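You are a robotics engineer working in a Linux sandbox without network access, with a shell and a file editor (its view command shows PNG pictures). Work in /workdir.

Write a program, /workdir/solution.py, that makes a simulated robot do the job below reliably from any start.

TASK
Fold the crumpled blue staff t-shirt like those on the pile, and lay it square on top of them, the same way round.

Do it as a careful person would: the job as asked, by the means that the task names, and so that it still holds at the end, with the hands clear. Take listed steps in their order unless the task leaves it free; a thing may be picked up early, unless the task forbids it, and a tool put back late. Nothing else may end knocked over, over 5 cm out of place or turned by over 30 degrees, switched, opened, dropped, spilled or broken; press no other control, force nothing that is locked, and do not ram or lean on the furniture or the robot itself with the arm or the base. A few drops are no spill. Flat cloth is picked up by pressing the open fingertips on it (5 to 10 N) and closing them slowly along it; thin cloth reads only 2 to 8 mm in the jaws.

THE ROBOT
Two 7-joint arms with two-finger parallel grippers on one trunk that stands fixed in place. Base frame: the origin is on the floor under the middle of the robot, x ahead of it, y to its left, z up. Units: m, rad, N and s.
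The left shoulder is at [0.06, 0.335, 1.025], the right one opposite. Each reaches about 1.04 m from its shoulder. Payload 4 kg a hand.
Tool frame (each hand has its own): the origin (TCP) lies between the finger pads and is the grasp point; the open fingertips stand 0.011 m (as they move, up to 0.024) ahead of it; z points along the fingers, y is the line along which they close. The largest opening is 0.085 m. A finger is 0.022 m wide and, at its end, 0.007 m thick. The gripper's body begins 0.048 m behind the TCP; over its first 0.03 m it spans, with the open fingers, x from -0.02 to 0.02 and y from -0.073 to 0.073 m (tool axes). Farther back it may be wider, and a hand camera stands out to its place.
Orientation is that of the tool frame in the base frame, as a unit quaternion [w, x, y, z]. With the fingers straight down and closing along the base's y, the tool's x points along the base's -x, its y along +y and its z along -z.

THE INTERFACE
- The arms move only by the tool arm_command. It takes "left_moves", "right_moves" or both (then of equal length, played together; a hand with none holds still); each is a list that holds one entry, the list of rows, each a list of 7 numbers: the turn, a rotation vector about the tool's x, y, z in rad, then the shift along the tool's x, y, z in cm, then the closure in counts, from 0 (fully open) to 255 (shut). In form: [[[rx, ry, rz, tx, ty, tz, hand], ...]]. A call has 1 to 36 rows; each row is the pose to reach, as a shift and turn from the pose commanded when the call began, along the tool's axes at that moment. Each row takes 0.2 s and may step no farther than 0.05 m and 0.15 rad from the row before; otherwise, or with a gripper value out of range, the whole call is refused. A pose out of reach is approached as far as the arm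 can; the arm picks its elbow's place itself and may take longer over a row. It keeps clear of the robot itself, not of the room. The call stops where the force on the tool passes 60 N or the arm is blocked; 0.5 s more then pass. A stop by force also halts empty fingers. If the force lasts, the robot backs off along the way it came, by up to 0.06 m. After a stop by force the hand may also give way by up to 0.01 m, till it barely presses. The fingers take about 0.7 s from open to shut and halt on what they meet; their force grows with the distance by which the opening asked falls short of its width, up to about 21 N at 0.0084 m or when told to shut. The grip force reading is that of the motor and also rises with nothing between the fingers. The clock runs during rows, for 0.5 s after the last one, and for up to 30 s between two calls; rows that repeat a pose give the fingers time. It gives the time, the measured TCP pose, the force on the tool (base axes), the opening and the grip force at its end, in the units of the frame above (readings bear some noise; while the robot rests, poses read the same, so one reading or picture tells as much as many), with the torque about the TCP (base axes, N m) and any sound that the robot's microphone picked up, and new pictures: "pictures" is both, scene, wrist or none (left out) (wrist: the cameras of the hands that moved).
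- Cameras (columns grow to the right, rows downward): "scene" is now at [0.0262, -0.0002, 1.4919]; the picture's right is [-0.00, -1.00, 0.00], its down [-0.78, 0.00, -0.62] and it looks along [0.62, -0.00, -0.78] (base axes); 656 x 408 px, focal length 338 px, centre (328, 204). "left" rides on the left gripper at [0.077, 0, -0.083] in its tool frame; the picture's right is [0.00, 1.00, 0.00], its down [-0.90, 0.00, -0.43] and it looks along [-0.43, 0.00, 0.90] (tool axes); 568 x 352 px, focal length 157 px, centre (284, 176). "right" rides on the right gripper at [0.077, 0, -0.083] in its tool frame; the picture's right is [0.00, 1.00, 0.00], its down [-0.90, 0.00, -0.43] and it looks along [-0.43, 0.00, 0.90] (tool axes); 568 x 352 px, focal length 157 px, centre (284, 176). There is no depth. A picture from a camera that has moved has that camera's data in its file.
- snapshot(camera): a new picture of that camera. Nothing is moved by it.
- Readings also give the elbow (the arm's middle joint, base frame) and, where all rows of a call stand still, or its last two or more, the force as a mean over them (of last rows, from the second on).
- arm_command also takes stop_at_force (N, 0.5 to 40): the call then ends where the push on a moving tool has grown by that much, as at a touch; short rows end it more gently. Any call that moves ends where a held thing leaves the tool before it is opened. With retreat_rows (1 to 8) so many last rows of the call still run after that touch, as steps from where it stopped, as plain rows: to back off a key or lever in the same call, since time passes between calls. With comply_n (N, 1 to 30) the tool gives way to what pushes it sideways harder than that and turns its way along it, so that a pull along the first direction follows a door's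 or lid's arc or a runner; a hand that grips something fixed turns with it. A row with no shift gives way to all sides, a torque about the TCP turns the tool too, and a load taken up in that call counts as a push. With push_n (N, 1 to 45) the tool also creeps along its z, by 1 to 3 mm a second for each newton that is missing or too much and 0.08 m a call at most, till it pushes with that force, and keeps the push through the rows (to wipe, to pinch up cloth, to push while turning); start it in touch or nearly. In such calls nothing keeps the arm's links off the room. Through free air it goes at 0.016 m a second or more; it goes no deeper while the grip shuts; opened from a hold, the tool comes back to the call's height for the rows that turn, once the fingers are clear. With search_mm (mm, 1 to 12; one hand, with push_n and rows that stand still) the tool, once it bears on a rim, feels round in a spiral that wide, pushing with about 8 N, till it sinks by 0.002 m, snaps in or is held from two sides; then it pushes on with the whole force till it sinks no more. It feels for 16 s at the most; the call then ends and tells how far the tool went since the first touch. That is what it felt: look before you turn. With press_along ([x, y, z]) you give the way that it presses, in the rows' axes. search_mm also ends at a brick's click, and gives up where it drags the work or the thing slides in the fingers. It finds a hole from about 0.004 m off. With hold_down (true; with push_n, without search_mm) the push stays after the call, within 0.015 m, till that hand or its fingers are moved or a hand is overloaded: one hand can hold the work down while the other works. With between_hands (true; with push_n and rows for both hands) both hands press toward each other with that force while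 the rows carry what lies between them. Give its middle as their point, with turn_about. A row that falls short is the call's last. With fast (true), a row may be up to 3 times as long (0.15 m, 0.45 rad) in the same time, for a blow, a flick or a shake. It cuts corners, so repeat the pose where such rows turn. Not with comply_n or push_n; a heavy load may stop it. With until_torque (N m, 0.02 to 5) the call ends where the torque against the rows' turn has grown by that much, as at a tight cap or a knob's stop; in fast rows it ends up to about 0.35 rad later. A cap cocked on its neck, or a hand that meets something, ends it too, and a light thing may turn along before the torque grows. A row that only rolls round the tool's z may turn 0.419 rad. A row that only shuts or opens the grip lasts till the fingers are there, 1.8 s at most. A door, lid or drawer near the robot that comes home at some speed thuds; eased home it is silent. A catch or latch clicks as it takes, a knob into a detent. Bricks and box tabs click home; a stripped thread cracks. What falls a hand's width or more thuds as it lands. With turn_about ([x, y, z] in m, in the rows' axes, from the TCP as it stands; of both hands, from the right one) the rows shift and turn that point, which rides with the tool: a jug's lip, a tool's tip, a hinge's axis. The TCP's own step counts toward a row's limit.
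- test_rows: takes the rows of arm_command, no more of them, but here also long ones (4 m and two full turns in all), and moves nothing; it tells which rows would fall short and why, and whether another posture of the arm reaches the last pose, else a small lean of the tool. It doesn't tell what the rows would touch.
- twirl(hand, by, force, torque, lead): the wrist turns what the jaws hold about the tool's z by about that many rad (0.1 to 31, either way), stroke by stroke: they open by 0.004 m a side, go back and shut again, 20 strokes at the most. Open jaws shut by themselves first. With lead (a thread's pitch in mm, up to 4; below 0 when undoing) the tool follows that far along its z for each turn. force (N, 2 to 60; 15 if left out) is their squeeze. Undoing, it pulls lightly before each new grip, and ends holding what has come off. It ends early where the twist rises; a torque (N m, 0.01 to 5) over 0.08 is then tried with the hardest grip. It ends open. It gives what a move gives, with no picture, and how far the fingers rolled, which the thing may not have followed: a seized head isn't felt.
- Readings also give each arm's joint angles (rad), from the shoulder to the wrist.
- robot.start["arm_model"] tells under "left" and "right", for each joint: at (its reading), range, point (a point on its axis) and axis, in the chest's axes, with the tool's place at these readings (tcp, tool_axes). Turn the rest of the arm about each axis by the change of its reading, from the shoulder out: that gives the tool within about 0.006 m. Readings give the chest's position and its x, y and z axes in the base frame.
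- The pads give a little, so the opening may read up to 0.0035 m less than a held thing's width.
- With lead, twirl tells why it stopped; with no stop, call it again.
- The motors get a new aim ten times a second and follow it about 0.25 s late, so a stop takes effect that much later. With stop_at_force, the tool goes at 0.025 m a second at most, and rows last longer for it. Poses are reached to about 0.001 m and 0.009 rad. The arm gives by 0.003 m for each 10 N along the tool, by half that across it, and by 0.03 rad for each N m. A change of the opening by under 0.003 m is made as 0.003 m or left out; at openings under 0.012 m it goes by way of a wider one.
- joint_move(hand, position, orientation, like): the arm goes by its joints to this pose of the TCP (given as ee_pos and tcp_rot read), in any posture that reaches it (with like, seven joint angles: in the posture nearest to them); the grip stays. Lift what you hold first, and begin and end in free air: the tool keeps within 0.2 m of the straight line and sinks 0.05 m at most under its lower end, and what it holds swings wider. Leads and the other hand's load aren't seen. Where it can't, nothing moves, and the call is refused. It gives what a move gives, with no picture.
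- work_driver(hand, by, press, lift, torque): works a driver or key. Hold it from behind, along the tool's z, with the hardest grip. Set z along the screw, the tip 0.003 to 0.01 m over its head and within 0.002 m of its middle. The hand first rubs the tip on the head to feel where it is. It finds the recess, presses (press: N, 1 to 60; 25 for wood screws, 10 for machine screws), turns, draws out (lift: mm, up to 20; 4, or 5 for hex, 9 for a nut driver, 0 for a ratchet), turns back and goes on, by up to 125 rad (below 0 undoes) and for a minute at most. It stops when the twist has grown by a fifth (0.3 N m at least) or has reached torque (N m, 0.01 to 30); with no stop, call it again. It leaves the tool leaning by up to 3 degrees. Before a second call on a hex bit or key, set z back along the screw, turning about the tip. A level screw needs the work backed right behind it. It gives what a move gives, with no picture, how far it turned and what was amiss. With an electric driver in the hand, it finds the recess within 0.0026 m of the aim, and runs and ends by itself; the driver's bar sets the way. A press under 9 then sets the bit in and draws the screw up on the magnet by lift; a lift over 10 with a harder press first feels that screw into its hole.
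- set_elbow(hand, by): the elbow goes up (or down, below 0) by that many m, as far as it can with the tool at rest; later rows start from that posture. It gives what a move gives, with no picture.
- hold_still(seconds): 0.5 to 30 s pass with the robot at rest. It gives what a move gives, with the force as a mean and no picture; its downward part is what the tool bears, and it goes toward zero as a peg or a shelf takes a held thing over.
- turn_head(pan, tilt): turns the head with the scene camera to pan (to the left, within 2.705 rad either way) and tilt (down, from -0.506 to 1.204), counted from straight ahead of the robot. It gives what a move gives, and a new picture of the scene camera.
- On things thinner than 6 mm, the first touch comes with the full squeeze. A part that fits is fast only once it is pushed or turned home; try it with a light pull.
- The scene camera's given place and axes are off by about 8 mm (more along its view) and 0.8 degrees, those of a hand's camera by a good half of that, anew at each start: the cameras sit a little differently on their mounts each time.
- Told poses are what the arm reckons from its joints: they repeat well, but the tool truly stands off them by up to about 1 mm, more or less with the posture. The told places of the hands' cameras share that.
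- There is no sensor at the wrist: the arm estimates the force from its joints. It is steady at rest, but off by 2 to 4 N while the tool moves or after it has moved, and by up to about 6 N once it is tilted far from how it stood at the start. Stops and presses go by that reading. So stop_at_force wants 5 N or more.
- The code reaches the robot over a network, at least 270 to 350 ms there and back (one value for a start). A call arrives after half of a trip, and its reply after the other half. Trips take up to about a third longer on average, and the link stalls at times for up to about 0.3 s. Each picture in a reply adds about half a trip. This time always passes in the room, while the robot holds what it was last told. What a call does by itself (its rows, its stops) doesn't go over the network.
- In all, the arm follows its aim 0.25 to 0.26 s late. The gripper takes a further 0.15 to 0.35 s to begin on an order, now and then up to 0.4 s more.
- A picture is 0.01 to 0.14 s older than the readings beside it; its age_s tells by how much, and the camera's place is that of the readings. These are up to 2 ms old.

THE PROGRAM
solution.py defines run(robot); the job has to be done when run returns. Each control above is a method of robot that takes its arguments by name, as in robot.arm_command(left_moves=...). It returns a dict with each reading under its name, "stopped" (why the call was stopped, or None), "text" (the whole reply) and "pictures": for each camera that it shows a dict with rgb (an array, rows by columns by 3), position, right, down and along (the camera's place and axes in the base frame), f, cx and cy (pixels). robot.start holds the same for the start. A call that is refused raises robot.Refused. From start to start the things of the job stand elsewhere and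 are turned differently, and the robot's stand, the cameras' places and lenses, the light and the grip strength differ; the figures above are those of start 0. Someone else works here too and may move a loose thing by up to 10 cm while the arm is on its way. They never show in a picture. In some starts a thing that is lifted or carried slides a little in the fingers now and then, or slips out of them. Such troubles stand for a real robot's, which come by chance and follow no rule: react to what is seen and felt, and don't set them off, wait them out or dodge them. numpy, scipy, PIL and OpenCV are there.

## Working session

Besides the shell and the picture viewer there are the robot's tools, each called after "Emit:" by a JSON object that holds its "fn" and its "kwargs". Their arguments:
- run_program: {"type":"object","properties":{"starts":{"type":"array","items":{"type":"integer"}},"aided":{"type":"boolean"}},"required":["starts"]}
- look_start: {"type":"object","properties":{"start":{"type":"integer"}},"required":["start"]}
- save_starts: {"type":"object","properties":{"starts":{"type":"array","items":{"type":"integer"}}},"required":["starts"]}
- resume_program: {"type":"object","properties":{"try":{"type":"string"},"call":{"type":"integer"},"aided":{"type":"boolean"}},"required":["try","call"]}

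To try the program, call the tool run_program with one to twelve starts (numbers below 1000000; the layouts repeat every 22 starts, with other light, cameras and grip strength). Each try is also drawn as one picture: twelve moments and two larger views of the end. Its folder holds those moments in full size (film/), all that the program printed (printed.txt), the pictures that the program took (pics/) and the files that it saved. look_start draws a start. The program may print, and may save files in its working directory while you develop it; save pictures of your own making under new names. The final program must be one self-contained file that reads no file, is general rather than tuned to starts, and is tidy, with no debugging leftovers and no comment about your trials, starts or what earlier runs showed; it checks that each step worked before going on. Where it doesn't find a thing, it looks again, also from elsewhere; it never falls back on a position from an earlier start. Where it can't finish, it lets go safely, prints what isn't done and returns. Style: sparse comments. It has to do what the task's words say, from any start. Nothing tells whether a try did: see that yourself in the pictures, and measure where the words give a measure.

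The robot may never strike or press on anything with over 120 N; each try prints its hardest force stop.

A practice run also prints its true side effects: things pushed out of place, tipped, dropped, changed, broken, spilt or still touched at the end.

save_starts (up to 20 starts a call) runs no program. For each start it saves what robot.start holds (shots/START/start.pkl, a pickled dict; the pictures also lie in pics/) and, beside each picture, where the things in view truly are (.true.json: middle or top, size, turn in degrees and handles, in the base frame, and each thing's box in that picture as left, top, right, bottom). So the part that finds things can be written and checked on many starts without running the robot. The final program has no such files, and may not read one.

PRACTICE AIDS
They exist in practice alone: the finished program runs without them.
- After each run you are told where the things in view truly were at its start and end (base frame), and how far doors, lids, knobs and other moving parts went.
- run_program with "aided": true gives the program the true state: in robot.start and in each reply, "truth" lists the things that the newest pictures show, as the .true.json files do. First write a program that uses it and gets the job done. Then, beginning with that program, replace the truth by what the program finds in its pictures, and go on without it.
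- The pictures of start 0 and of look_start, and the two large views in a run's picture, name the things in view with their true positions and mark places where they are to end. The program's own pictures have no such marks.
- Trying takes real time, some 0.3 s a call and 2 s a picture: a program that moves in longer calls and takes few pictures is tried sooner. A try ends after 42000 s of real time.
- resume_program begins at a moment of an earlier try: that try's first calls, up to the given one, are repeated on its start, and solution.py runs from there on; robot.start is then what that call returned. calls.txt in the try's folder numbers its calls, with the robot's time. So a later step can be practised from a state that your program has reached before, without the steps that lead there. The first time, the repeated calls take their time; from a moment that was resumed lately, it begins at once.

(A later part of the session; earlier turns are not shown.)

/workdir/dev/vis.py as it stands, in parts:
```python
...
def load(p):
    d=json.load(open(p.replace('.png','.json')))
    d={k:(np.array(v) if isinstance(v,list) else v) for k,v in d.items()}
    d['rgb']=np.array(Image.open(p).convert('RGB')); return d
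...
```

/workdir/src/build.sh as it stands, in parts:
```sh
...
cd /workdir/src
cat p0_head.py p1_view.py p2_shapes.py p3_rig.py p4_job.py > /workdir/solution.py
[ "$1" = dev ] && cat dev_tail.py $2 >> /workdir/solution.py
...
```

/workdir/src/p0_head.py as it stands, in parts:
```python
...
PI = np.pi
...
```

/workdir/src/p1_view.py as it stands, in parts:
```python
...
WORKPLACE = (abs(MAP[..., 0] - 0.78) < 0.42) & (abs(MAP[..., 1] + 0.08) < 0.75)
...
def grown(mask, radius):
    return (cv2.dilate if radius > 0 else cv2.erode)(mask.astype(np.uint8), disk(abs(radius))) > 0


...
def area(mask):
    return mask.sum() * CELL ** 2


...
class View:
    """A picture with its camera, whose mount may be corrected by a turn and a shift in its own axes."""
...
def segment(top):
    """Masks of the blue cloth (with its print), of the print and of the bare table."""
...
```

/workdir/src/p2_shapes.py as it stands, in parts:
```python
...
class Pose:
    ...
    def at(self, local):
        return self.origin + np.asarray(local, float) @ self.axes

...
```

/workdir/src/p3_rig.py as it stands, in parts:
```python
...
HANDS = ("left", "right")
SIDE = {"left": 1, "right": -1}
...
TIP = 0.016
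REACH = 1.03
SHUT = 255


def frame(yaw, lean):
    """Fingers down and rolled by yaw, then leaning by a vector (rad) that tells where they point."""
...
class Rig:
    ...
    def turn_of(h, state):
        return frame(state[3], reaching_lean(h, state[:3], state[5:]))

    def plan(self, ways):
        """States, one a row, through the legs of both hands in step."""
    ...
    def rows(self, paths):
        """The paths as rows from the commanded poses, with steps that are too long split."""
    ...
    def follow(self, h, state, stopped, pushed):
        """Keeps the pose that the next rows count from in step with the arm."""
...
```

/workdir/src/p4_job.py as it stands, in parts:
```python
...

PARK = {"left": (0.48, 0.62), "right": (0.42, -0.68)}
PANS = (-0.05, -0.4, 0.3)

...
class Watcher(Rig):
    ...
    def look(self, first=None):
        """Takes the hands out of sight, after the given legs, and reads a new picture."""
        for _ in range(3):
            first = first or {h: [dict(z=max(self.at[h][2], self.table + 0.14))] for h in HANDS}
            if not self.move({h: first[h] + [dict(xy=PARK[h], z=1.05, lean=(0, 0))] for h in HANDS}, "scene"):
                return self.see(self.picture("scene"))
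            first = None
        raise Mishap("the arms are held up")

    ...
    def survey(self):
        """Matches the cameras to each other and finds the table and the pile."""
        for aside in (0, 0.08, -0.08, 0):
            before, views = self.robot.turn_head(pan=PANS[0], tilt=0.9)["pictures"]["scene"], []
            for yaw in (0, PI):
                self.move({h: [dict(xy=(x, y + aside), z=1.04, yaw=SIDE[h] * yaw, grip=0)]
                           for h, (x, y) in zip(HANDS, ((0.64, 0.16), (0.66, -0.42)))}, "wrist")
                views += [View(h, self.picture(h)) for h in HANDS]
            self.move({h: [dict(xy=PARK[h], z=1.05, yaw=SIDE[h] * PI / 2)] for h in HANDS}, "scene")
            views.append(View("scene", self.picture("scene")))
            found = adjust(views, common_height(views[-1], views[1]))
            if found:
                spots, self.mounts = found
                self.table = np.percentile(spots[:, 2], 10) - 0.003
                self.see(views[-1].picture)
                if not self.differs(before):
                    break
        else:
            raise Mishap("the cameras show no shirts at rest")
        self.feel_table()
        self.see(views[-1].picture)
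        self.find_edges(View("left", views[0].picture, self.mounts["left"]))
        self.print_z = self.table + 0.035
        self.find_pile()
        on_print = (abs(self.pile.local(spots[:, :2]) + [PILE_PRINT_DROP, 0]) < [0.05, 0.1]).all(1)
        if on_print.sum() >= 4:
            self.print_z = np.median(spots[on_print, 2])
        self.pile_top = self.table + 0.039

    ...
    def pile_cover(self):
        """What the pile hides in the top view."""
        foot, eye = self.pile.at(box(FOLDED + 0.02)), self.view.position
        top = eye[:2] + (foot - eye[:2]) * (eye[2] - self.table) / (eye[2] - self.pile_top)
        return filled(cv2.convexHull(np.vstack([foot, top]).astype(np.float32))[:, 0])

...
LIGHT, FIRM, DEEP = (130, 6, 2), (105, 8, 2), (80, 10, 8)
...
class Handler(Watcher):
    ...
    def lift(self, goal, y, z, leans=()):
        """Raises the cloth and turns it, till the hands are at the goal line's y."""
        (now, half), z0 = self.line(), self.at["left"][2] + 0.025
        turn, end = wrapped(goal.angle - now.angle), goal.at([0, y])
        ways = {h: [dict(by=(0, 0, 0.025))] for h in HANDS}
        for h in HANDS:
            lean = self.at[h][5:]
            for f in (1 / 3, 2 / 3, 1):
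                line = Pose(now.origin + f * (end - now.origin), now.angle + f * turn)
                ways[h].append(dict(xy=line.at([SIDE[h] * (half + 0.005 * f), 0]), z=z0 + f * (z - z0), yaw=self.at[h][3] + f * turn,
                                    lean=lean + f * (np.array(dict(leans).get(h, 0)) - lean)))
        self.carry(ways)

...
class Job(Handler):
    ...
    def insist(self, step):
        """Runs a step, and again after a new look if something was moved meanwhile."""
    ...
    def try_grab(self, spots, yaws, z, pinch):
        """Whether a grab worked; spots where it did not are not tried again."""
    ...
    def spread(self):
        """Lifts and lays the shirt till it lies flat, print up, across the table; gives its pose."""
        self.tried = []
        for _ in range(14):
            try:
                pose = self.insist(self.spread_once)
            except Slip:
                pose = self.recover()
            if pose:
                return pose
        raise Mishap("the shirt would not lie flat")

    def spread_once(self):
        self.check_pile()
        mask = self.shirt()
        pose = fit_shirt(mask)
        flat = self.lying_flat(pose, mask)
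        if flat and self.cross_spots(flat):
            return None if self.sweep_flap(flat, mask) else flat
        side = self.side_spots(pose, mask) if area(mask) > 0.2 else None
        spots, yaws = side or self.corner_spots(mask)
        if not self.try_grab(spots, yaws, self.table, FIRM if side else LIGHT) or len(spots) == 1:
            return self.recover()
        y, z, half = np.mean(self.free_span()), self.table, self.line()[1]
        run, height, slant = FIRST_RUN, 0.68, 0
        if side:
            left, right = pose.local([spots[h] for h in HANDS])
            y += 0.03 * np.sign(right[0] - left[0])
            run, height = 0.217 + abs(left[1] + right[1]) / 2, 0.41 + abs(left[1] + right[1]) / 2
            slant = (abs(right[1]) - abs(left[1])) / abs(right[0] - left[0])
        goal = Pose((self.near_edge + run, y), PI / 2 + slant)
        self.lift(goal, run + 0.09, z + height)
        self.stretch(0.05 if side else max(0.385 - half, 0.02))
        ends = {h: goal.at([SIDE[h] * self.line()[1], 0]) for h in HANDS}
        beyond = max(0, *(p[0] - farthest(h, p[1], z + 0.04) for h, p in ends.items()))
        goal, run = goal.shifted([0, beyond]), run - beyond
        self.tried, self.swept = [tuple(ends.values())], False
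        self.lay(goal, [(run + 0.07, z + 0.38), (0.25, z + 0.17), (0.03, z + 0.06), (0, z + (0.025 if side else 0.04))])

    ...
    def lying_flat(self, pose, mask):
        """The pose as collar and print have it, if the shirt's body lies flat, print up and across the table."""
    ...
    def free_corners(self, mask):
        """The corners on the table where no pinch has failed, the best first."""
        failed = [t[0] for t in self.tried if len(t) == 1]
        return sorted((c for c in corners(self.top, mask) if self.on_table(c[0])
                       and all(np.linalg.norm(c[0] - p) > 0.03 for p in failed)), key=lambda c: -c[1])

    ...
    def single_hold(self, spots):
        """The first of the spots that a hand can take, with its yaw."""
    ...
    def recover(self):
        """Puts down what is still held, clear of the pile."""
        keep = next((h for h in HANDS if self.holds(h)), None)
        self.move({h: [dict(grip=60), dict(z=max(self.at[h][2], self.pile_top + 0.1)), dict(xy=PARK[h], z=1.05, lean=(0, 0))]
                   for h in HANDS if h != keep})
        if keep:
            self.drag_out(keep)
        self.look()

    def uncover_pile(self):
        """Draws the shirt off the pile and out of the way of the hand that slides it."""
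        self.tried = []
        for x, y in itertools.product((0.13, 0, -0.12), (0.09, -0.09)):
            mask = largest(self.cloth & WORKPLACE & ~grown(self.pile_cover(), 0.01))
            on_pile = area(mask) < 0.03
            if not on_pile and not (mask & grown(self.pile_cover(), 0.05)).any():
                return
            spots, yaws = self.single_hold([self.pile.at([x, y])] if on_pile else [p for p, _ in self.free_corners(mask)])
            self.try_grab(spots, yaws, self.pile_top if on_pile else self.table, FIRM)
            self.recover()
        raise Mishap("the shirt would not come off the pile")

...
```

Emit:
{"fn": "run_program", "kwargs": {"starts": [54,50,72], "aided": true}}

```text
start 54: the program ran to its end; ended at 284 s after 66 calls; force stops 0; side effects: none; picture: runs/044_start54/film.png
truly, at the start (base frame, m): blue staff t-shirt middle [0.67, 0.052, 0.761], its own corners (two of the hem, then the upper outer ends) [[0.589, -0.052, 0.742], [0.594, -0.086, 0.742], [0.546, 0.15, 0.742], [0.624, 0.276, 0.747]], the middle of its top edge [0.757, 0.217, 0.745], 27% lying open
truly, at the end (base frame, m): blue staff t-shirt middle [0.67, 0.052, 0.761], its own corners (two of the hem, then the upper outer ends) [[0.589, -0.052, 0.742], [0.594, -0.086, 0.742], [0.546, 0.15, 0.742], [0.624, 0.276, 0.747]], the middle of its top edge [0.757, 0.217, 0.745], 27% lying open; folded blue t-shirt middle [0.71, -0.504, 0.769], turned -89.0 degrees
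3,0.9,0.2,1.8,1.3] qr=[-0.1,-0.0,-0.6,0.8,-0.1,1.7,1.0]
[run] t=229.8 real=129  | l [1.035 0.267 0.861] e=1/3 F=[2. 0. 1.] g=85.2 | r [ 1.034 -0.118  0.859] e=1/3 F=[0. 5. 0.] g=85.2 ql=[0.1,1.3,0.3,0.5,-0.5,0.4,1.8] qr=[0.1,1.4,-0.3,0.5,0.6,0.2,1.0]
[park] t=235.5 real=132  | l [0.481 0.62  1.049] e=1/5 F=[-0.  0.  2.] g=85.2 | r [ 0.42  -0.68   1.049] e=1/6 F=[-1.  2.  0.] g=85.2 ql=[-0.3,0.5,0.5,1.2,-0.2,1.5,2.4] qr=[-1.1,0.5,-0.7,1.2,0.3,1.5,2.1]
--- cycle
[run] t=241.0 real=135  | l [ 0.508 -0.051  0.88 ] e=1/6 F=[1. 1. 1.] g=85.2 | r [ 0.963 -0.079  0.88 ] e=1/2 F=[-0.  3. -0.] g=85.2 ql=[1.0,0.8,0.6,1.2,-0.5,1.2,-0.3] qr=[0.3,1.2,-0.0,0.5,0.3,0.6,-0.4]
[lift] t=246.8 real=139  | l [0.391 0.308 1.421] e=1/5 F=[ 0. -0.  1.] g=85.2 | r [ 0.39  -0.157  1.42 ] e=1/1 F=[-0.  2. -1.] g=85.2 ql=[1.0,-0.3,0.4,0.9,0.4,1.8,1.2] qr=[0.4,-0.1,-0.0,0.8,-0.0,1.7,-1.9]
[run] t=249.0 real=140  | l [0.39  0.357 1.42 ] e=1/6 F=[1. 2. 1.] g=85.2 | r [ 0.389 -0.208  1.42 ] e=1/3 F=[-0.  3. -1.] g=85.2 ql=[1.0,-0.3,0.5,0.9,0.5,1.8,1.4] qr=[0.4,-0.1,0.0,0.9,-0.0,1.7,-1.8]
[run] t=255.6 real=144  | l [1.035 0.357 0.86 ] e=1/8 F=[-1.  0.  1.] g=85.2 | r [ 1.034 -0.207  0.86 ] e=1/4 F=[ 0.  4. -2.] g=85.2 ql=[0.1,1.4,0.7,0.5,-1.0,0.5,2.0] qr=[0.1,1.3,0.0,0.5,-0.1,0.4,-1.5]
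[park] t=260.9 real=147  | l [0.481 0.62  1.05 ] e=1/4 F=[-0.  1.  0.] g=85.2 | r [ 0.42  -0.679  1.05 ] e=1/1 F=[ 1.  1. -1.] g=85.2 ql=[-0.1,0.6,1.0,1.2,-0.5,1.6,2.6] qr=[-0.7,0.5,0.1,1.2,-0.0,1.5,-0.6]
--- cycle
[run] t=266.9 real=150  | l [0.51  0.218 0.88 ] e=0/6 F=[0. 3. 1.] g=85.2 | r [ 0.555 -0.266  0.88 ] e=1/3 F=[ 0.  2. -1.] g=85.2 ql=[0.8,0.7,1.0,1.7,-0.6,1.1,1.8] qr=[-0.3,0.7,-0.7,1.5,0.5,1.1,1.2]
[lift] t=271.2 real=153  | l [0.391 0.324 1.42 ] e=1/3 F=[-2.  1. -0.] g=85.2 | r [ 0.39  -0.174  1.419] e=1/7 F=[-0.  2. -1.] g=85.2 ql=[1.2,-0.3,0.5,0.9,0.5,1.8,1.2] qr=[-0.5,-0.1,-0.6,0.8,-0.3,1.8,1.3]
[run] t=273.5 real=154  | l [0.391 0.373 1.42 ] e=1/4 F=[-0.  1.  0.] g=85.2 | r [ 0.39  -0.223  1.419] e=1/3 F=[-0.  3. -2.] g=85.2 ql=[1.1,-0.3,0.5,0.9,0.6,1.8,1.3] qr=[-0.5,-0.2,-0.4,0.9,-0.3,1.8,1.4]
[run] t=279.6 real=157  | l [1.035 0.374 0.859] e=1/4 F=[-0.  0.  1.] g=85.2 | r [ 1.034 -0.223  0.859] e=1/8 F=[-1.  2. -1.] g=85.2 ql=[0.1,1.4,0.8,0.5,-1.1,0.5,2.0] qr=[0.0,1.4,-0.4,0.5,0.7,0.4,1.2]
[park] t=284.0 real=160  | l [0.48  0.62  1.051] e=1/5 F=[ 2.  2. -1.] g=85.2 | r [ 0.419 -0.679  1.05 ] e=1/6 F=[2. 2. 0.] g=85.2 ql=[-0.1,0.6,1.1,1.2,-0.6,1.6,2.6] qr=[-1.2,0.6,-0.8,1.2,0.4,1.5,2.1]

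start 50: the program ran to its end; ended at 30 s after 5 calls; force stops 0; side effects: none; picture: runs/044_start50/film.png
truly, at the start (base frame, m): blue staff t-shirt middle [0.671, 0.152, 0.761], its own corners (two of the hem, then the upper outer ends) [[0.572, 0.064, 0.742], [0.571, 0.031, 0.742], [0.567, 0.271, 0.742], [0.667, 0.381, 0.747]], the middle of its top edge [0.787, 0.298, 0.745], 27% lying open
truly, at the end (base frame, m): blue staff t-shirt middle [0.671, 0.152, 0.761], its own corners (two of the hem, then the upper outer ends) [[0.572, 0.064, 0.742], [0.571, 0.031, 0.742], [0.567, 0.271, 0.742], [0.667, 0.381, 0.747]], the middle of its top edge [0.787, 0.298, 0.745], 27% lying open
left [ 0.63  0.5   1.2   1.39 -0.46  1.56 -2.61]
right [ 0.24  0.36 -0.43  1.36  0.15  1.44  2.48]
16.2 None [-0.29  0.42 -0.72  1.37  0.27  1.45  2.72] [0.4997, 0.2502, 1.0659] clock: 16.2 / left_ee_pos: [0.4997, 0.2502, 1.0659] / left_tcp_rot: [0.0, -0.002, 1.0, 0.0] / left_force: [0.1, 0.8, -0.4] / left_wrist_torque: [-0.09, -0.1, 0.0] / left_finger_gap: 0.0851 / left_gripper_force: 0
18.5 None [-0.3   0.42 -0.73  1.38  0.28  1.45  2.72] [0.4994, -0.2503, 1.066] clock: 18.5 / left_ee_pos: [0.4997, 0.25, 1.0659] / left_tcp_rot: [0.0, -0.002, 1.0, 0.0] / left_force: [0.2, 0.9, -0.3] / left_wrist_torque: [-0.11, -0.09, 0.0] / left_finger_gap: 0.0851 / left_gripper_force: 0.
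[run] t=20.7 real=11  | l [0.64 0.16 1.04] e=0/4 F=[0. 1. 1.] g=85.1 | r [ 0.66 -0.42  1.04] e=0/4 F=[-1. -0.  0.] g=85.1 ql=[0.1,0.8,-0.6,0.7,0.4,1.7,2.7] qr=[-0.4,0.9,-0.8,0.6,0.6,1.8,3.1]
[run] t=26.7 real=14  | l [0.64 0.16 1.04] e=0/6 F=[1. 0. 1.] g=85.1 | r [ 0.66 -0.42  1.04] e=0/4 F=[-0.  0.  1.] g=85.1 ql=[0.3,0.8,-0.0,0.7,0.0,1.7,-0.3] qr=[-0.2,0.8,-0.3,0.7,0.2,1.7,0.1]
[run] t=30.3 real=16  | l [0.48  0.621 1.05 ] e=1/5 F=[1. 1. 0.] g=85.1 | r [ 0.42 -0.68  1.05] e=0/4 F=[ 1.  0. -0.] g=85.1 ql=[-0.8,0.5,-0.3,1.1,0.2,1.5,2.1] qr=[-1.1,0.5,-0.6,1.2,0.3,1.5,2.1]

start 72: the program ran to its end; ended at 23 s after 5 calls; force stops 0; side effects: none; picture: runs/044_start72/film.png
truly, at the start (base frame, m): blue staff t-shirt middle [0.671, 0.152, 0.761], its own corners (two of the hem, then the upper outer ends) [[0.572, 0.064, 0.742], [0.571, 0.031, 0.742], [0.567, 0.271, 0.742], [0.667, 0.381, 0.747]], the middle of its top edge [0.787, 0.298, 0.745], 27% lying open; folded blue t-shirt middle [0.71, -0.404, 0.769], turned -89.0 degrees; folded blue t-shirt middle [0.716, -0.412, 0.749], turned -91.0 degrees
truly, at the end (base frame, m): blue staff t-shirt middle [0.671, 0.152, 0.761], its own corners (two of the hem, then the upper outer ends) [[0.572, 0.064, 0.742], [0.571, 0.031, 0.742], [0.567, 0.271, 0.742], [0.667, 0.381, 0.747]], the middle of its top edge [0.787, 0.298, 0.745], 27% lying open
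left [ 2.31 -0.41  1.57  1.61  0.41  1.54  2.39]
right [ 0.09  0.6  -0.61  1.27  0.34  1.37  2.46]
7.5 None [-0.29  0.42 -0.73  1.37  0.28  1.46  2.72] [0.5001, 0.2502, 1.0661] clock: 7.5 / left_ee_pos: [0.5001, 0.2502, 1.0661] / left_tcp_rot: [-0.002, 0.0, 1.0, 0.001] / left_force: [0.6, 1.0, 2.1] / left_wrist_torque: [-0.17, -0.21, -0.12] / left_finger_gap: 0.0853 / left_gripper_force
9.5 None [-0.29  0.42 -0.73  1.37  0.27  1.45  2.72] [0.4996, -0.2503, 1.0662] clock: 9.5 / left_ee_pos: [0.5, 0.2499, 1.0661] / left_tcp_rot: [-0.002, 0.0, 1.0, 0.002] / left_force: [0.7, 0.9, 2.3] / left_wrist_torque: [-0.15, -0.18, -0.11] / left_finger_gap: 0.0853 / left_gripper_force: 0
[run] t=12.4 real=7  | l [0.64 0.16 1.04] e=0/2 F=[1. 3. 1.] g=85.3 | r [ 0.66  -0.419  1.04 ] e=1/3 F=[ 0. -1.  0.] g=85.3 ql=[0.1,0.8,-0.6,0.7,0.4,1.7,2.7] qr=[-0.4,0.9,-0.8,0.6,0.6,1.8,3.1]
[run] t=19.2 real=10  | l [0.64 0.16 1.04] e=0/2 F=[-0.  2.  0.] g=85.3 | r [ 0.66 -0.42  1.04] e=1/4 F=[-1. -1.  2.] g=85.3 ql=[0.3,0.8,-0.1,0.7,0.0,1.7,-0.3] qr=[-0.2,0.8,-0.3,0.7,0.2,1.7,0.1]
[run] t=22.6 real=12  | l [0.48 0.62 1.05] e=1/8 F=[2. 1. 2.] g=85.3 | r [ 0.42  -0.681  1.05 ] e=1/5 F=[0. 0. 1.] g=85.3 ql=[-0.8,0.5,-0.3,1.1,0.2,1.5,2.1] qr=[-1.1,0.5,-0.6,1.2,0.3,1.5,2.1]
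```

```bash
cd /workdir; sed -E 's/real=[0-9]+//; s/e=[0-9]+\/[0-9]+ F=\[[^]]*\] g=[0-9.]+//g; s/  +/ /g' runs/044_start54/printed.txt | cut -c1-170 | grep -v '^\[run\].* 1.42' | tail -n +5
```

```text
[run] t=6.3 | l [0.64 0.161 1.041] | r [ 0.66 -0.42 1.04] ql=[0.1,0.8,-0.6,0.7,0.5,1.7,2.7] qr=[-0.4,0.9,-0.8,0.6,0.6,1.8,3.1]
[run] t=13.1 | l [0.64 0.16 1.04] | r [ 0.66 -0.42 1.04] ql=[0.3,0.8,-0.1,0.7,0.0,1.7,-0.3] qr=[-0.2,0.8,-0.3,0.7,0.2,1.7,0.1]
[run] t=17.5 | l [0.48 0.62 1.05] | r [ 0.42 -0.68 1.05] ql=[-0.8,0.5,-0.3,1.1,0.2,1.5,2.1] qr=[-1.1,0.5,-0.6,1.2,0.3,1.5,2.1]
--- cycle
[run] t=21.4 | l [0.623 0.254 0.881] | r [ 0.61 -0.071 0.88 ] ql=[-0.1,0.8,-0.4,1.3,0.3,1.2,1.3] qr=[0.2,0.9,-0.5,1.1,0.4,1.3,0.8]
[lift] t=25.6 | l [0.39 0.243 1.421] | r [ 0.39 -0.094 1.42 ] ql=[-0.2,-0.2,-0.3,0.9,-0.2,1.8,1.4] qr=[-0.0,0.0,-0.7,0.7,0.0,1.7,1.0]
[run] t=33.6 | l [1.035 0.294 0.861] | r [ 1.035 -0.144 0.86 ] ql=[-0.0,1.3,-0.2,0.5,0.3,0.4,1.4] qr=[0.1,1.4,-0.3,0.5,0.6,0.3,1.1]
[park] t=39.0 | l [0.481 0.62 1.049] | r [ 0.421 -0.679 1.05 ] ql=[-0.8,0.5,-0.3,1.1,0.2,1.5,2.1] qr=[-1.1,0.5,-0.6,1.2,0.3,1.5,2.1]
--- cycle
[run] t=43.0 | l [0.51 0.141 0.881] | r [ 0.68 -0.276 0.881] ql=[0.2,0.6,-0.3,1.6,0.2,1.0,0.6] qr=[-0.2,0.9,-0.6,1.0,0.5,1.3,1.6]
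[lift] t=47.1 | l [0.391 0.305 1.42 ] | r [ 0.39 -0.156 1.421] ql=[-0.2,-0.2,-0.1,0.9,-0.1,1.8,1.6] qr=[-0.3,-0.1,-0.6,0.8,-0.2,1.8,1.2]
[run] t=55.3 | l [1.035 0.354 0.859] | r [ 1.035 -0.204 0.859] ql=[-0.0,1.3,-0.1,0.5,0.1,0.4,1.5] qr=[0.0,1.4,-0.4,0.5,0.7,0.4,1.2]
[park] t=60.5 | l [0.48 0.62 1.05] | r [ 0.421 -0.679 1.049] ql=[-0.7,0.5,-0.2,1.1,0.1,1.5,2.1] qr=[-1.1,0.5,-0.7,1.2,0.3,1.5,2.1]
--- cycle
[run] t=64.6 | l [0.542 0.328 0.88 ] | r [ 0.532 -0.199 0.881] ql=[-0.2,0.6,-0.2,1.6,0.2,1.0,1.5] qr=[-0.1,0.7,-0.6,1.6,0.4,1.0,0.9]
[lift] t=68.3 | l [0.39 0.343 1.42 ] | r [ 0.389 -0.194 1.421] ql=[-0.3,-0.2,-0.1,0.9,-0.1,1.7,1.7] qr=[-0.5,-0.1,-0.5,0.8,-0.3,1.8,1.4]
[run] t=73.4 | l [0.48 0.62 1.05] ql=[-0.6,0.5,0.1,1.2,-0.0,1.5,2.2]
[run] t=82.5 | r [ 0.65 -0.199 0.88 ] qr=[-0.1,0.9,-0.6,1.1,0.5,1.3,-0.5]
[park] t=86.8 | l [0.48 0.62 1.05] | r [ 0.421 -0.679 1.05 ] ql=[-0.6,0.5,0.1,1.2,-0.0,1.5,2.2] qr=[-1.2,0.6,-0.8,1.2,0.4,1.5,0.5]
--- cycle
[run] t=91.6 | l [0.656 0.34 0.88 ] | r [0.753 0.102 0.879] ql=[0.0,0.8,0.1,1.2,-0.1,1.2,1.3] qr=[0.2,1.3,-0.9,0.5,0.5,1.2,0.8]
[lift] t=95.7 | l [0.39 0.209 1.42 ] | r [ 0.391 -0.06 1.42 ] ql=[0.2,-0.1,-0.1,0.9,-0.1,1.7,1.3] qr=[-0.1,0.1,-1.0,0.7,0.2,1.7,0.2]
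[run] t=104.6 | l [1.035 0.259 0.861] | r [ 1.035 -0.109 0.858] ql=[0.1,1.3,0.0,0.5,-0.0,0.4,1.5] qr=[0.1,1.4,-0.5,0.5,0.9,0.3,0.3]
[park] t=109.5 | l [0.48 0.619 1.05 ] | r [ 0.42 -0.68 1.052] ql=[-0.6,0.5,0.0,1.2,-0.0,1.5,2.2] qr=[-1.3,0.6,-1.0,1.2,0.5,1.6,1.4]
--- cycle
[run] t=113.7 | l [0.639 0.078 0.881] | r [ 0.615 -0.218 0.881] ql=[0.4,0.9,-0.0,0.9,0.0,1.3,1.2] qr=[-0.2,0.9,-0.9,1.3,0.7,1.3,0.8]
[lift] t=118.7 | l [0.391 0.228 1.42 ] | r [ 0.391 -0.079 1.422] ql=[0.2,-0.2,-0.0,0.9,-0.0,1.7,1.3] qr=[-0.3,0.1,-1.2,0.7,0.2,1.8,0.8]
[run] t=123.5 | l [0.481 0.62 1.05 ] ql=[-0.4,0.5,0.5,1.2,-0.2,1.5,2.3]
[run] t=132.6 | r [ 0.65 -0.201 0.88 ] qr=[-0.1,0.9,-0.7,1.1,0.6,1.3,-0.6]
[park] t=136.0 | l [0.481 0.62 1.05 ] | r [ 0.42 -0.682 1.05 ] ql=[-0.4,0.5,0.5,1.2,-0.2,1.5,2.3] qr=[-1.2,0.6,-0.9,1.2,0.5,1.6,0.4]
--- cycle
[run] t=140.6 | l [0.56 0.171 0.881] | r [ 0.66 -0.208 0.88 ] ql=[0.5,0.7,0.4,1.5,-0.3,1.1,1.2] qr=[-0.2,1.1,-1.1,1.0,0.9,1.5,1.1]
[lift] t=144.7 | l [0.39 0.274 1.42 ] | r [ 0.389 -0.123 1.421] ql=[0.7,-0.2,0.3,0.9,0.2,1.8,1.3] qr=[-0.9,0.1,-1.9,0.8,0.3,1.8,0.9]
[run] t=153.5 | l [1.034 0.325 0.86 ] | r [ 1.035 -0.174 0.86 ] ql=[0.1,1.3,0.4,0.5,-0.6,0.5,1.8] qr=[0.0,1.4,-0.8,0.5,1.2,0.4,0.9]
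[park] t=158.9 | l [0.48 0.621 1.051] | r [ 0.421 -0.68 1.049] ql=[-0.3,0.5,0.6,1.2,-0.3,1.5,2.4] qr=[-1.3,0.8,-1.3,1.2,0.7,1.7,1.8]
--- cycle
[run] t=162.4 | l [0.527 0.207 0.88 ] | r [ 0.622 -0.16 0.878] ql=[0.6,0.6,0.5,1.6,-0.3,1.0,1.4] qr=[-0.1,1.0,-1.0,1.2,0.8,1.4,1.0]
[lift] t=167.4 | l [0.39 0.27 1.421] | r [ 0.39 -0.121 1.422] ql=[0.8,-0.2,0.3,0.9,0.2,1.8,1.2] qr=[-1.0,0.1,-1.9,0.8,0.3,1.8,0.9]
[run] t=175.8 | l [1.035 0.32 0.861] | r [ 1.034 -0.167 0.861] ql=[0.1,1.3,0.5,0.5,-0.7,0.5,1.9] qr=[0.0,1.4,-0.8,0.5,1.2,0.4,0.9]
[park] t=180.7 | l [0.48 0.62 1.051] | r [ 0.419 -0.681 1.05 ] ql=[-0.2,0.5,0.7,1.2,-0.3,1.5,2.4] qr=[-1.3,0.7,-1.3,1.2,0.7,1.7,1.8]
--- cycle
[run] t=185.9 | l [ 0.527 -0.105 0.88 ] | r [ 0.964 -0.112 0.88 ] ql=[1.1,1.0,0.9,0.9,-0.7,1.4,-0.4] qr=[0.2,1.3,-0.5,0.5,0.8,0.7,-0.4]
[lift] t=191.7 | l [0.39 0.297 1.42 ] | r [ 0.39 -0.149 1.42 ] ql=[1.3,-0.3,0.5,0.9,0.5,1.8,1.1] qr=[-0.2,-0.1,-0.5,0.8,-0.2,1.8,-1.8]
[run] t=198.3 | r [ 0.42 -0.678 1.051] qr=[-0.8,0.5,0.0,1.2,-0.0,1.5,-0.6]
[run] t=208.0 | l [0.65 0.41 0.88] ql=[0.3,0.9,0.9,1.2,-0.7,1.4,0.6]
[park] t=211.0 | l [0.48 0.62 1.05] | r [ 0.419 -0.68 1.049] ql=[-0.1,0.6,1.0,1.2,-0.5,1.6,1.0] qr=[-0.8,0.5,0.0,1.2,-0.0,1.5,-0.6]
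--- cycle
[run] t=216.2 | l [0.642 0.425 0.881] | r [0.52 0.178 0.879] ql=[0.0,0.8,0.4,1.2,-0.3,1.2,2.4] qr=[0.7,1.1,-0.5,0.6,0.5,1.5,0.1]
[lift] t=221.0 | l [0.391 0.218 1.42 ] | r [ 0.39 -0.068 1.419] ql=[0.7,-0.2,0.2,0.9,0.1,1.7,1.2] qr=[0.1,0.1,-0.7,0.7,0.1,1.7,0.9]
[run] t=229.8 | l [1.035 0.267 0.861] | r [ 1.034 -0.118 0.859] ql=[0.1,1.3,0.3,0.5,-0.5,0.4,1.8] qr=[0.1,1.4,-0.3,0.5,0.6,0.2,1.0]
[park] t=235.5 | l [0.481 0.62 1.049] | r [ 0.42 -0.68 1.049] ql=[-0.3,0.5,0.5,1.2,-0.2,1.5,2.4] qr=[-1.1,0.5,-0.7,1.2,0.3,1.5,2.1]
--- cycle
[run] t=241.0 | l [ 0.508 -0.051 0.88 ] | r [ 0.963 -0.079 0.88 ] ql=[1.0,0.8,0.6,1.2,-0.5,1.2,-0.3] qr=[0.3,1.2,-0.0,0.5,0.3,0.6,-0.4]
[lift] t=246.8 | l [0.391 0.308 1.421] | r [ 0.39 -0.157 1.42 ] ql=[1.0,-0.3,0.4,0.9,0.4,1.8,1.2] qr=[0.4,-0.1,-0.0,0.8,-0.0,1.7,-1.9]
[run] t=255.6 | l [1.035 0.357 0.86 ] | r [ 1.034 -0.207 0.86 ] ql=[0.1,1.4,0.7,0.5,-1.0,0.5,2.0] qr=[0.1,1.3,0.0,0.5,-0.1,0.4,-1.5]
[park] t=260.9 | l [0.481 0.62 1.05 ] | r [ 0.42 -0.679 1.05 ] ql=[-0.1,0.6,1.0,1.2,-0.5,1.6,2.6] qr=[-0.7,0.5,0.1,1.2,-0.0,1.5,-0.6]
--- cycle
[run] t=266.9 | l [0.51 0.218 0.88 ] | r [ 0.555 -0.266 0.88 ] ql=[0.8,0.7,1.0,1.7,-0.6,1.1,1.8] qr=[-0.3,0.7,-0.7,1.5,0.5,1.1,1.2]
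[lift] t=271.2 | l [0.391 0.324 1.42 ] | r [ 0.39 -0.174 1.419] ql=[1.2,-0.3,0.5,0.9,0.5,1.8,1.2] qr=[-0.5,-0.1,-0.6,0.8,-0.3,1.8,1.3]
[run] t=279.6 | l [1.035 0.374 0.859] | r [ 1.034 -0.223 0.859] ql=[0.1,1.4,0.8,0.5,-1.1,0.5,2.0] qr=[0.0,1.4,-0.4,0.5,0.7,0.4,1.2]
[park] t=284.0 | l [0.48 0.62 1.051] | r [ 0.419 -0.679 1.05 ] ql=[-0.1,0.6,1.1,1.2,-0.6,1.6,2.6] qr=[-1.2,0.6,-0.8,1.2,0.4,1.5,2.1]
```

```bash
cd /workdir/src
python3 - <<'E'
s=open('p3_rig.py').read()
s=s.replace('''SHUT = 255
''','''SHUT = 255
PARK = {"left": (0.48, 0.62), "right": (0.42, -0.68)}
PARKED_JOINTS = np.array([-1.0, 0.5, -0.5, 1.2, 0.25, 1.5, 3.65])
''',1)
s+='''
    def parking(self, h):
        """The leg that takes a hand out of the head's sight."""
        return dict(xy=PARK[h], z=1.05, yaw=SIDE[h] * max(SIDE[h] * self.at[h][3], PI / 2), lean=(0, 0))

    def drifted(self, h):
        """Whether a parked arm has left its usual posture, as the elbow does little by little over many rows."""
        return abs(self.read[h + "_joint angles"] - PARKED_JOINTS)[:6].max() > 0.4

    def unwind(self, h):
        """Parks an arm by its joints, in the usual posture."""
        state = self.plan({h: [self.parking(h)]})[h][-1]
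        R, like = self.turn_of(h, state), PARKED_JOINTS - np.r_[np.zeros(6), SIDE[h] * state[3]]
        reply = self.robot.joint_move(hand=h, position=(state[:3] - TIP * R[:, 2]).tolist(),
                                      orientation=np.roll(Rot.from_matrix(R).as_quat(), 1).tolist(), like=like.tolist())
        self.read = {**self.read, "pictures": {}, **reply}
        self.follow(h, state, reply["stopped"], False)
'''
open('p3_rig.py','w').write(s)

s=open('p4_job.py').read()
def rep(a,b):
    global s
    assert s.count(a)==1,(a,s.count(a))
    s=s.replace(a,b)
rep('''PARK = {"left": (0.48, 0.62), "right": (0.42, -0.68)}\n''','')
rep('''first[h] + [dict(xy=PARK[h], z=1.05, lean=(0, 0))] for h in HANDS}, "scene"):
''','''first[h] + [self.parking(h)] for h in HANDS}, "scene"):
                for h in filter(self.drifted, HANDS):
                    self.unwind(h)
''')
rep('''        for aside in (0, 0.08, -0.08, 0):
''','''        for h in HANDS:
            self.unwind(h)
        for aside in (0, 0.08, -0.08, 0):
''')
rep('''[dict(xy=PARK[h], z=1.05, yaw=SIDE[h] * PI / 2)]''','''[dict(self.parking(h), yaw=SIDE[h] * PI / 2)]''')
rep('''dict(z=max(self.at[h][2], self.pile_top + 0.1)), dict(xy=PARK[h], z=1.05, lean=(0, 0))]
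                   for h in HANDS if h != keep})''','''dict(z=max(self.at[h][2], self.pile_top + 0.1)), self.parking(h)]
                   for h in HANDS if h != keep})''')
rep('''        for _ in range(14):
            try:
                pose = self.insist(self.spread_once)
''','''        for lifts in range(14):
            try:
                pose = self.insist(lambda: self.spread_once(may_stay=lifts > 0))
''')
rep('''    def spread_once(self):
''','''    def spread_once(self, may_stay):
''')
rep('''        flat = self.lying_flat(pose, mask)
''','''        flat = may_stay and self.lying_flat(pose, mask)
''')
rep('''            on_pile = area(mask) < 0.03
            if not on_pile and not (mask & grown(self.pile_cover(), 0.05)).any():
                return
            spots, yaws = self.single_hold([self.pile.at([x, y])] if on_pile else [p for p, _ in self.free_corners(mask)])
            self.try_grab(spots, yaws, self.pile_top if on_pile else self.table, FIRM)
''','''            beside = area(mask) > 0.01
            if beside and not (mask & grown(self.pile_cover(), 0.05)).any():
                return
            loose = [p for p, _ in self.free_corners(mask)] if beside else []
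            self.try_grab(*self.single_hold(loose or [self.pile.at([x, y])]), self.table if loose else self.pile_top, FIRM)
''')
open('p4_job.py','w').write(s)
E
cat replay.py; cat t_mock2.py | head -60; ls ../runs | tail -20; ls ../shots | tr '\n' ' '
```

```text
"""replay.py run:pic,pic ... : what the spreading step decides on saved pictures"""
import sys,glob,os,pickle; sys.path.insert(0,'/workdir/dev')
from vis import load, Image
src=''.join(open(f'/workdir/src/{f}.py').read() for f in ('p0_head','p1_view','p2_shapes','p3_rig','p4_job'))
exec(src)
np.set_printoptions(suppress=True,precision=3,linewidth=200)
def job_of(run):
    j=Job.__new__(Job)
    fs=sorted(glob.glob(run+'/**/state_*.pkl',recursive=True),key=lambda f:float(f.split('state_')[-1][:-4]))
    if fs:
        for k,v in pickle.load(open(fs[0],'rb')).items():
            setattr(j,k,Pose(*v[1:]) if isinstance(v,tuple) and len(v)==3 and isinstance(v[0],str) else v)
    else:
        s=int(run.split('start')[-1]); j.mounts=pickle.load(open('/workdir/src/cal.pkl','rb'))[s][1]
        j.table,j.print_z,j.pile_top,j.near_edge,j.left_edge=0.74,0.775,0.779,0.48,0.508; j.pile=Pose((0.71,-0.504),0.02)
    j.tried=[]; return j
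if __name__=='__main__':
    ims=[]
    for a in sys.argv[1:]:
        r,ps=a.split(':'); run=glob.glob(f'/workdir/runs/{r}*')[0]; j=job_of(run)
        for p in ps.split(','):
            j.see(load(f'{run}/pics/{int(p):03d}_scene.png')); m=j.shirt(); pose=fit_shirt(m); e=Edge(m); model=rim(SHIRT); ok=e.matches(model,pose,0.016)
            side=j.side_spots(pose,m) if area(m)>0.2 else None
            try: hold=side or j.corner_spots(m)
            except Mishap: hold=({},{})
            flat=j.lying_flat(pose,m)
            if flat and j.cross_spots(flat): hold=j.cross_spots(flat); pose=flat; ok=e.matches(model,pose,0.016)
            txt=f"{r} {p} fit={ok.mean():.2f} A={area(m):.2f} w={1e4*area(j.white&m):.0f} {'FLAT' if flat else ''} {'side' if side else 'corner'}"
            print(txt,pose.origin,round(np.degrees(pose.angle)),hold[0])
            im=j.top.clip(0,255).astype(np.uint8); C=lambda q:tuple(np.round(cells(q)).astype(int).tolist())
            for q,k in zip(pose.at(model[0]),ok): cv2.circle(im,C(q),0,(0,255,0) if k else (255,0,0),-1)
            for h,q in hold[0].items(): cv2.circle(im,C(q),4,(255,255,0) if h=='left' else (255,0,255),2)
            im=np.ascontiguousarray(im[65:400,230:660][::-1,::-1]); cv2.putText(im,txt,(3,12),0,0.42,(255,255,0),1); ims.append(im)
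    while len(ims)%4: ims.append(ims[0]*0)
    Image.fromarray(np.vstack([np.hstack(ims[i:i+4]) for i in range(0,len(ims),4)])).save('/workdir/pics/t.png')
import sys,pickle,os; sys.path.insert(0,'/workdir/dev'); sys.path.insert(0,'/workdir')
from vis import load
from mock import Mock
import numpy as np
os.makedirs('/tmp/mock',exist_ok=True); os.chdir('/tmp/mock')
import solution as S
S.DEV_PICS=False
R='/workdir/runs/040_start11/'
class M(Mock):
    def __init__(m,i):
        super().__init__(i); m.w=0; m.scene=load(R+'pics/100_scene.png'); m.r['stopped']=None; m.r.pop('truth')
    def arm_command(m,**k):
        r=super().arm_command(**k); r['stopped']=None; r['pictures']={'scene':m.scene}
        if k.get('pictures')=='wrist':
            r['pictures']={'right':load(f'{R}pics/{101+m.w%4}_right.png')}; m.w+=1
        return r
m=M(11); job=S.restore(m,open(R+'state_303.2.pkl','rb').read()); job.see(m.scene)
job.look(); job.pat(); job.under=None; job.inspect(); job.look()
job.fold_across(S.Pose([0.742,0.428],np.radians(89)))
job.fold_across(S.Pose([0.742,-0.18],np.radians(-92)))
037_start30
037_start35
038_start11
038_start12
038_start14
038_start15
038_start16
038_start17
039_start11
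040_start11
041_start11
042_start44
042_start48
042_start50
042_start52
042_start54
042_start61
044_start50
044_start54
044_start72
0 1 10 101 11 116 12 13 138 14 15 16 17 18 19 2 28 3 36 4 44 48 5 50 52 54 57 58 6 61 66 7 72 74 79 8 80 9 94 96 
```

```bash
cd /workdir/src; cat > t_ink.py <<'E'
from replay import *
for d in sorted(glob.glob('/workdir/shots/*'),key=lambda d:int(d.split('/')[-1])):
    s=pickle.load(open(d+'/start.pkl','rb')); out=[]
    for cam in ('scene','right','left'):
        top=View(cam,s['pictures'][cam]).top(0.76)
        cloth,white,bare=segment(top); light=top.mean(2)
        ring=grown(cloth,0.05)&~grown(cloth,0.015)&bare&WORKPLACE
        if white.any() and ring.any(): out.append(f"{cam} table {np.percentile(light[ring],[50,75,99]).round()} print {np.percentile(light[white&WORKPLACE],[50,90]).round()}")
    print(d.split('/')[-1],*out)
E
python3 t_ink.py
```

```text
0 scene table [166. 177. 239.] print [222. 253.] right table [175. 189. 253.] print [207. 228.] left table [183. 194. 211.] print [240. 254.]
1 scene table [145. 154. 172.] print [207. 240.] right table [176. 191. 211.] print [237. 243.]
2 scene table [213. 224. 246.] print [253. 255.] right table [168. 185. 203.] print [237. 253.] left table [175. 183. 235.] print [208. 223.]
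3 scene table [114. 125. 142.] print [171. 208.] right table [146. 156. 181.] print [212. 240.] left table [156. 162. 182.] print [218. 238.]
4 scene table [137. 147. 171.] print [196. 234.] right table [181. 195. 254.] print [213. 226.] left table [190. 199. 255.] print [217. 236.]
5 scene table [144. 158. 174.] print [209. 246.] right table [190. 208. 255.] print [233. 248.]
6 scene table [124. 133. 148.] print [173. 213.] right table [163. 178. 251.] print [195. 215.] left table [199. 212. 230.] print [253. 255.]
7 scene table [ 69.  77. 101.] print [102. 118.] right table [182. 200. 255.] print [226. 240.] left table [185. 202. 224.] print [252. 255.]
8 scene table [164. 171. 190.] print [216. 242.] right table [181. 192. 250.] print [208. 228.]
9 scene table [112. 122. 134.] print [163. 196.] right table [176. 191. 214.] print [247. 255.] left table [207. 216. 242.] print [253. 255.]
10 scene table [147. 160. 197.] print [204. 243.] right table [159. 175. 249.] print [186. 206.] left table [160. 173. 247.] print [184. 198.]
11 scene table [142. 152. 168.] print [203. 229.] right table [173. 190. 252.] print [209. 228.] left table [168. 174. 213.] print [187. 200.]
12 scene table [157. 171. 253.] print [187. 206.] right table [171. 190. 255.] print [211. 229.] left table [170. 184. 200.] print [239. 254.]
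13 scene table [198. 211. 255.] print [227. 248.] right table [194. 206. 247.] print [227. 240.] left table [219. 227. 246.] print [254. 255.]
14 scene table [125. 133. 149.] print [170. 209.] right table [187. 192. 255.] print [212. 236.] left table [172. 181. 236.] print [197. 214.]
15 scene table [179. 187. 244.] print [232. 253.] right table [196. 204. 227.] print [224. 244.] left table [163. 169. 189.] print [204. 219.]
16 scene table [149. 160. 238.] print [176. 194.] right table [188. 196. 255.] print [221. 240.]
17 scene table [141. 149. 164.] print [194. 227.] right table [169. 185. 246.] print [195. 216.] left table [186. 195. 249.] print [210. 224.]
18 scene table [144. 153. 231.] print [165. 185.] right table [143. 151. 210.] print [167. 181.]
19 scene table [169. 178. 203.] print [227. 252.] right table [184. 192. 212.] print [240. 254.] left table [185. 193. 214.] print [242. 252.]
28 scene table [156. 175. 201.] print [226. 255.] right table [185. 203. 239.] print [253. 255.] left table [179. 195. 216.] print [241. 252.]
36 scene table [138. 146. 163.] print [192. 226.] right table [160. 172. 241.] print [190. 210.] left table [169. 178. 246.] print [171. 177.]
44 scene table [153. 161. 183.] print [215. 250.] right table [171. 181. 255.] print [207. 228.] left table [159. 166. 236.] print [167. 169.]
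48 scene table [164. 179. 208.] print [231. 253.] right table [177. 189. 253.] print [210. 223.] left table [181. 190. 242.] print [205. 219.]
50 scene table [119. 125. 148.] print [169. 207.] right table [179. 197. 255.] print [227. 248.] left table [169. 176. 246.] print [205. 224.]
52 scene table [134. 146. 194.] print [184. 218.] right table [145. 159. 220.] print [169. 187.]
54 scene table [147. 155. 173.] print [209. 244.] right table [140. 150. 169.] print [199. 223.] left table [169. 177. 246.] print [191. 191.]
57 scene table [122. 136. 156.] print [183. 221.] right table [165. 181. 241.] print [197. 213.] left table [200. 211. 246.] print [253. 255.]
58 scene table [119. 133. 146.] print [174. 214.] right table [161. 181. 199.] print [234. 255.] left table [166. 181. 199.] print [232. 255.]
61 scene table [140. 148. 230.] print [195. 237.] right table [161. 172. 254.] print [195. 213.] left table [165. 172. 239.] print [173. 173.]
66 scene table [128. 140. 156.] print [181. 216.] right table [169. 179. 247.] print [194. 217.] left table [204. 213. 242.] print [253. 255.]
72 scene table [125. 140. 155.] print [181. 214.] right table [169. 189. 217.] print [244. 255.] left table [194. 211. 232.] print [253. 255.]
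74 scene table [146. 158. 248.] print [177. 198.] right table [165. 179. 248.] print [200. 213.]
79 scene table [149. 162. 239.] print [173. 192.] right table [150. 159. 237.] print [185. 202.] left table [158. 164. 191.] print [222. 246.]
80 scene table [172. 187. 205.] print [240. 255.] right table [141. 157. 171.] print [205. 237.] left table [157. 170. 182.] print [214. 241.]
94 scene table [119. 128. 197.] print [143. 159.]
96 scene table [120. 132. 203.] print [142. 160.] right table [176. 188. 251.] print [209. 226.]
101 scene table [136. 145. 161.] print [195. 233.] right table [164. 174. 192.] print [229. 254.] left table [165. 174. 193.] print [233. 254.]
116 scene table [134. 146. 175.] print [191. 230.] right table [162. 179. 233.] print [199. 216.] left table [201. 212. 230.] print [254. 255.]
138 scene table [142. 149. 177.] print [202. 230.] right table [188. 200. 224.] print [247. 254.] left table [193. 202. 239.] print [241. 245.]
```

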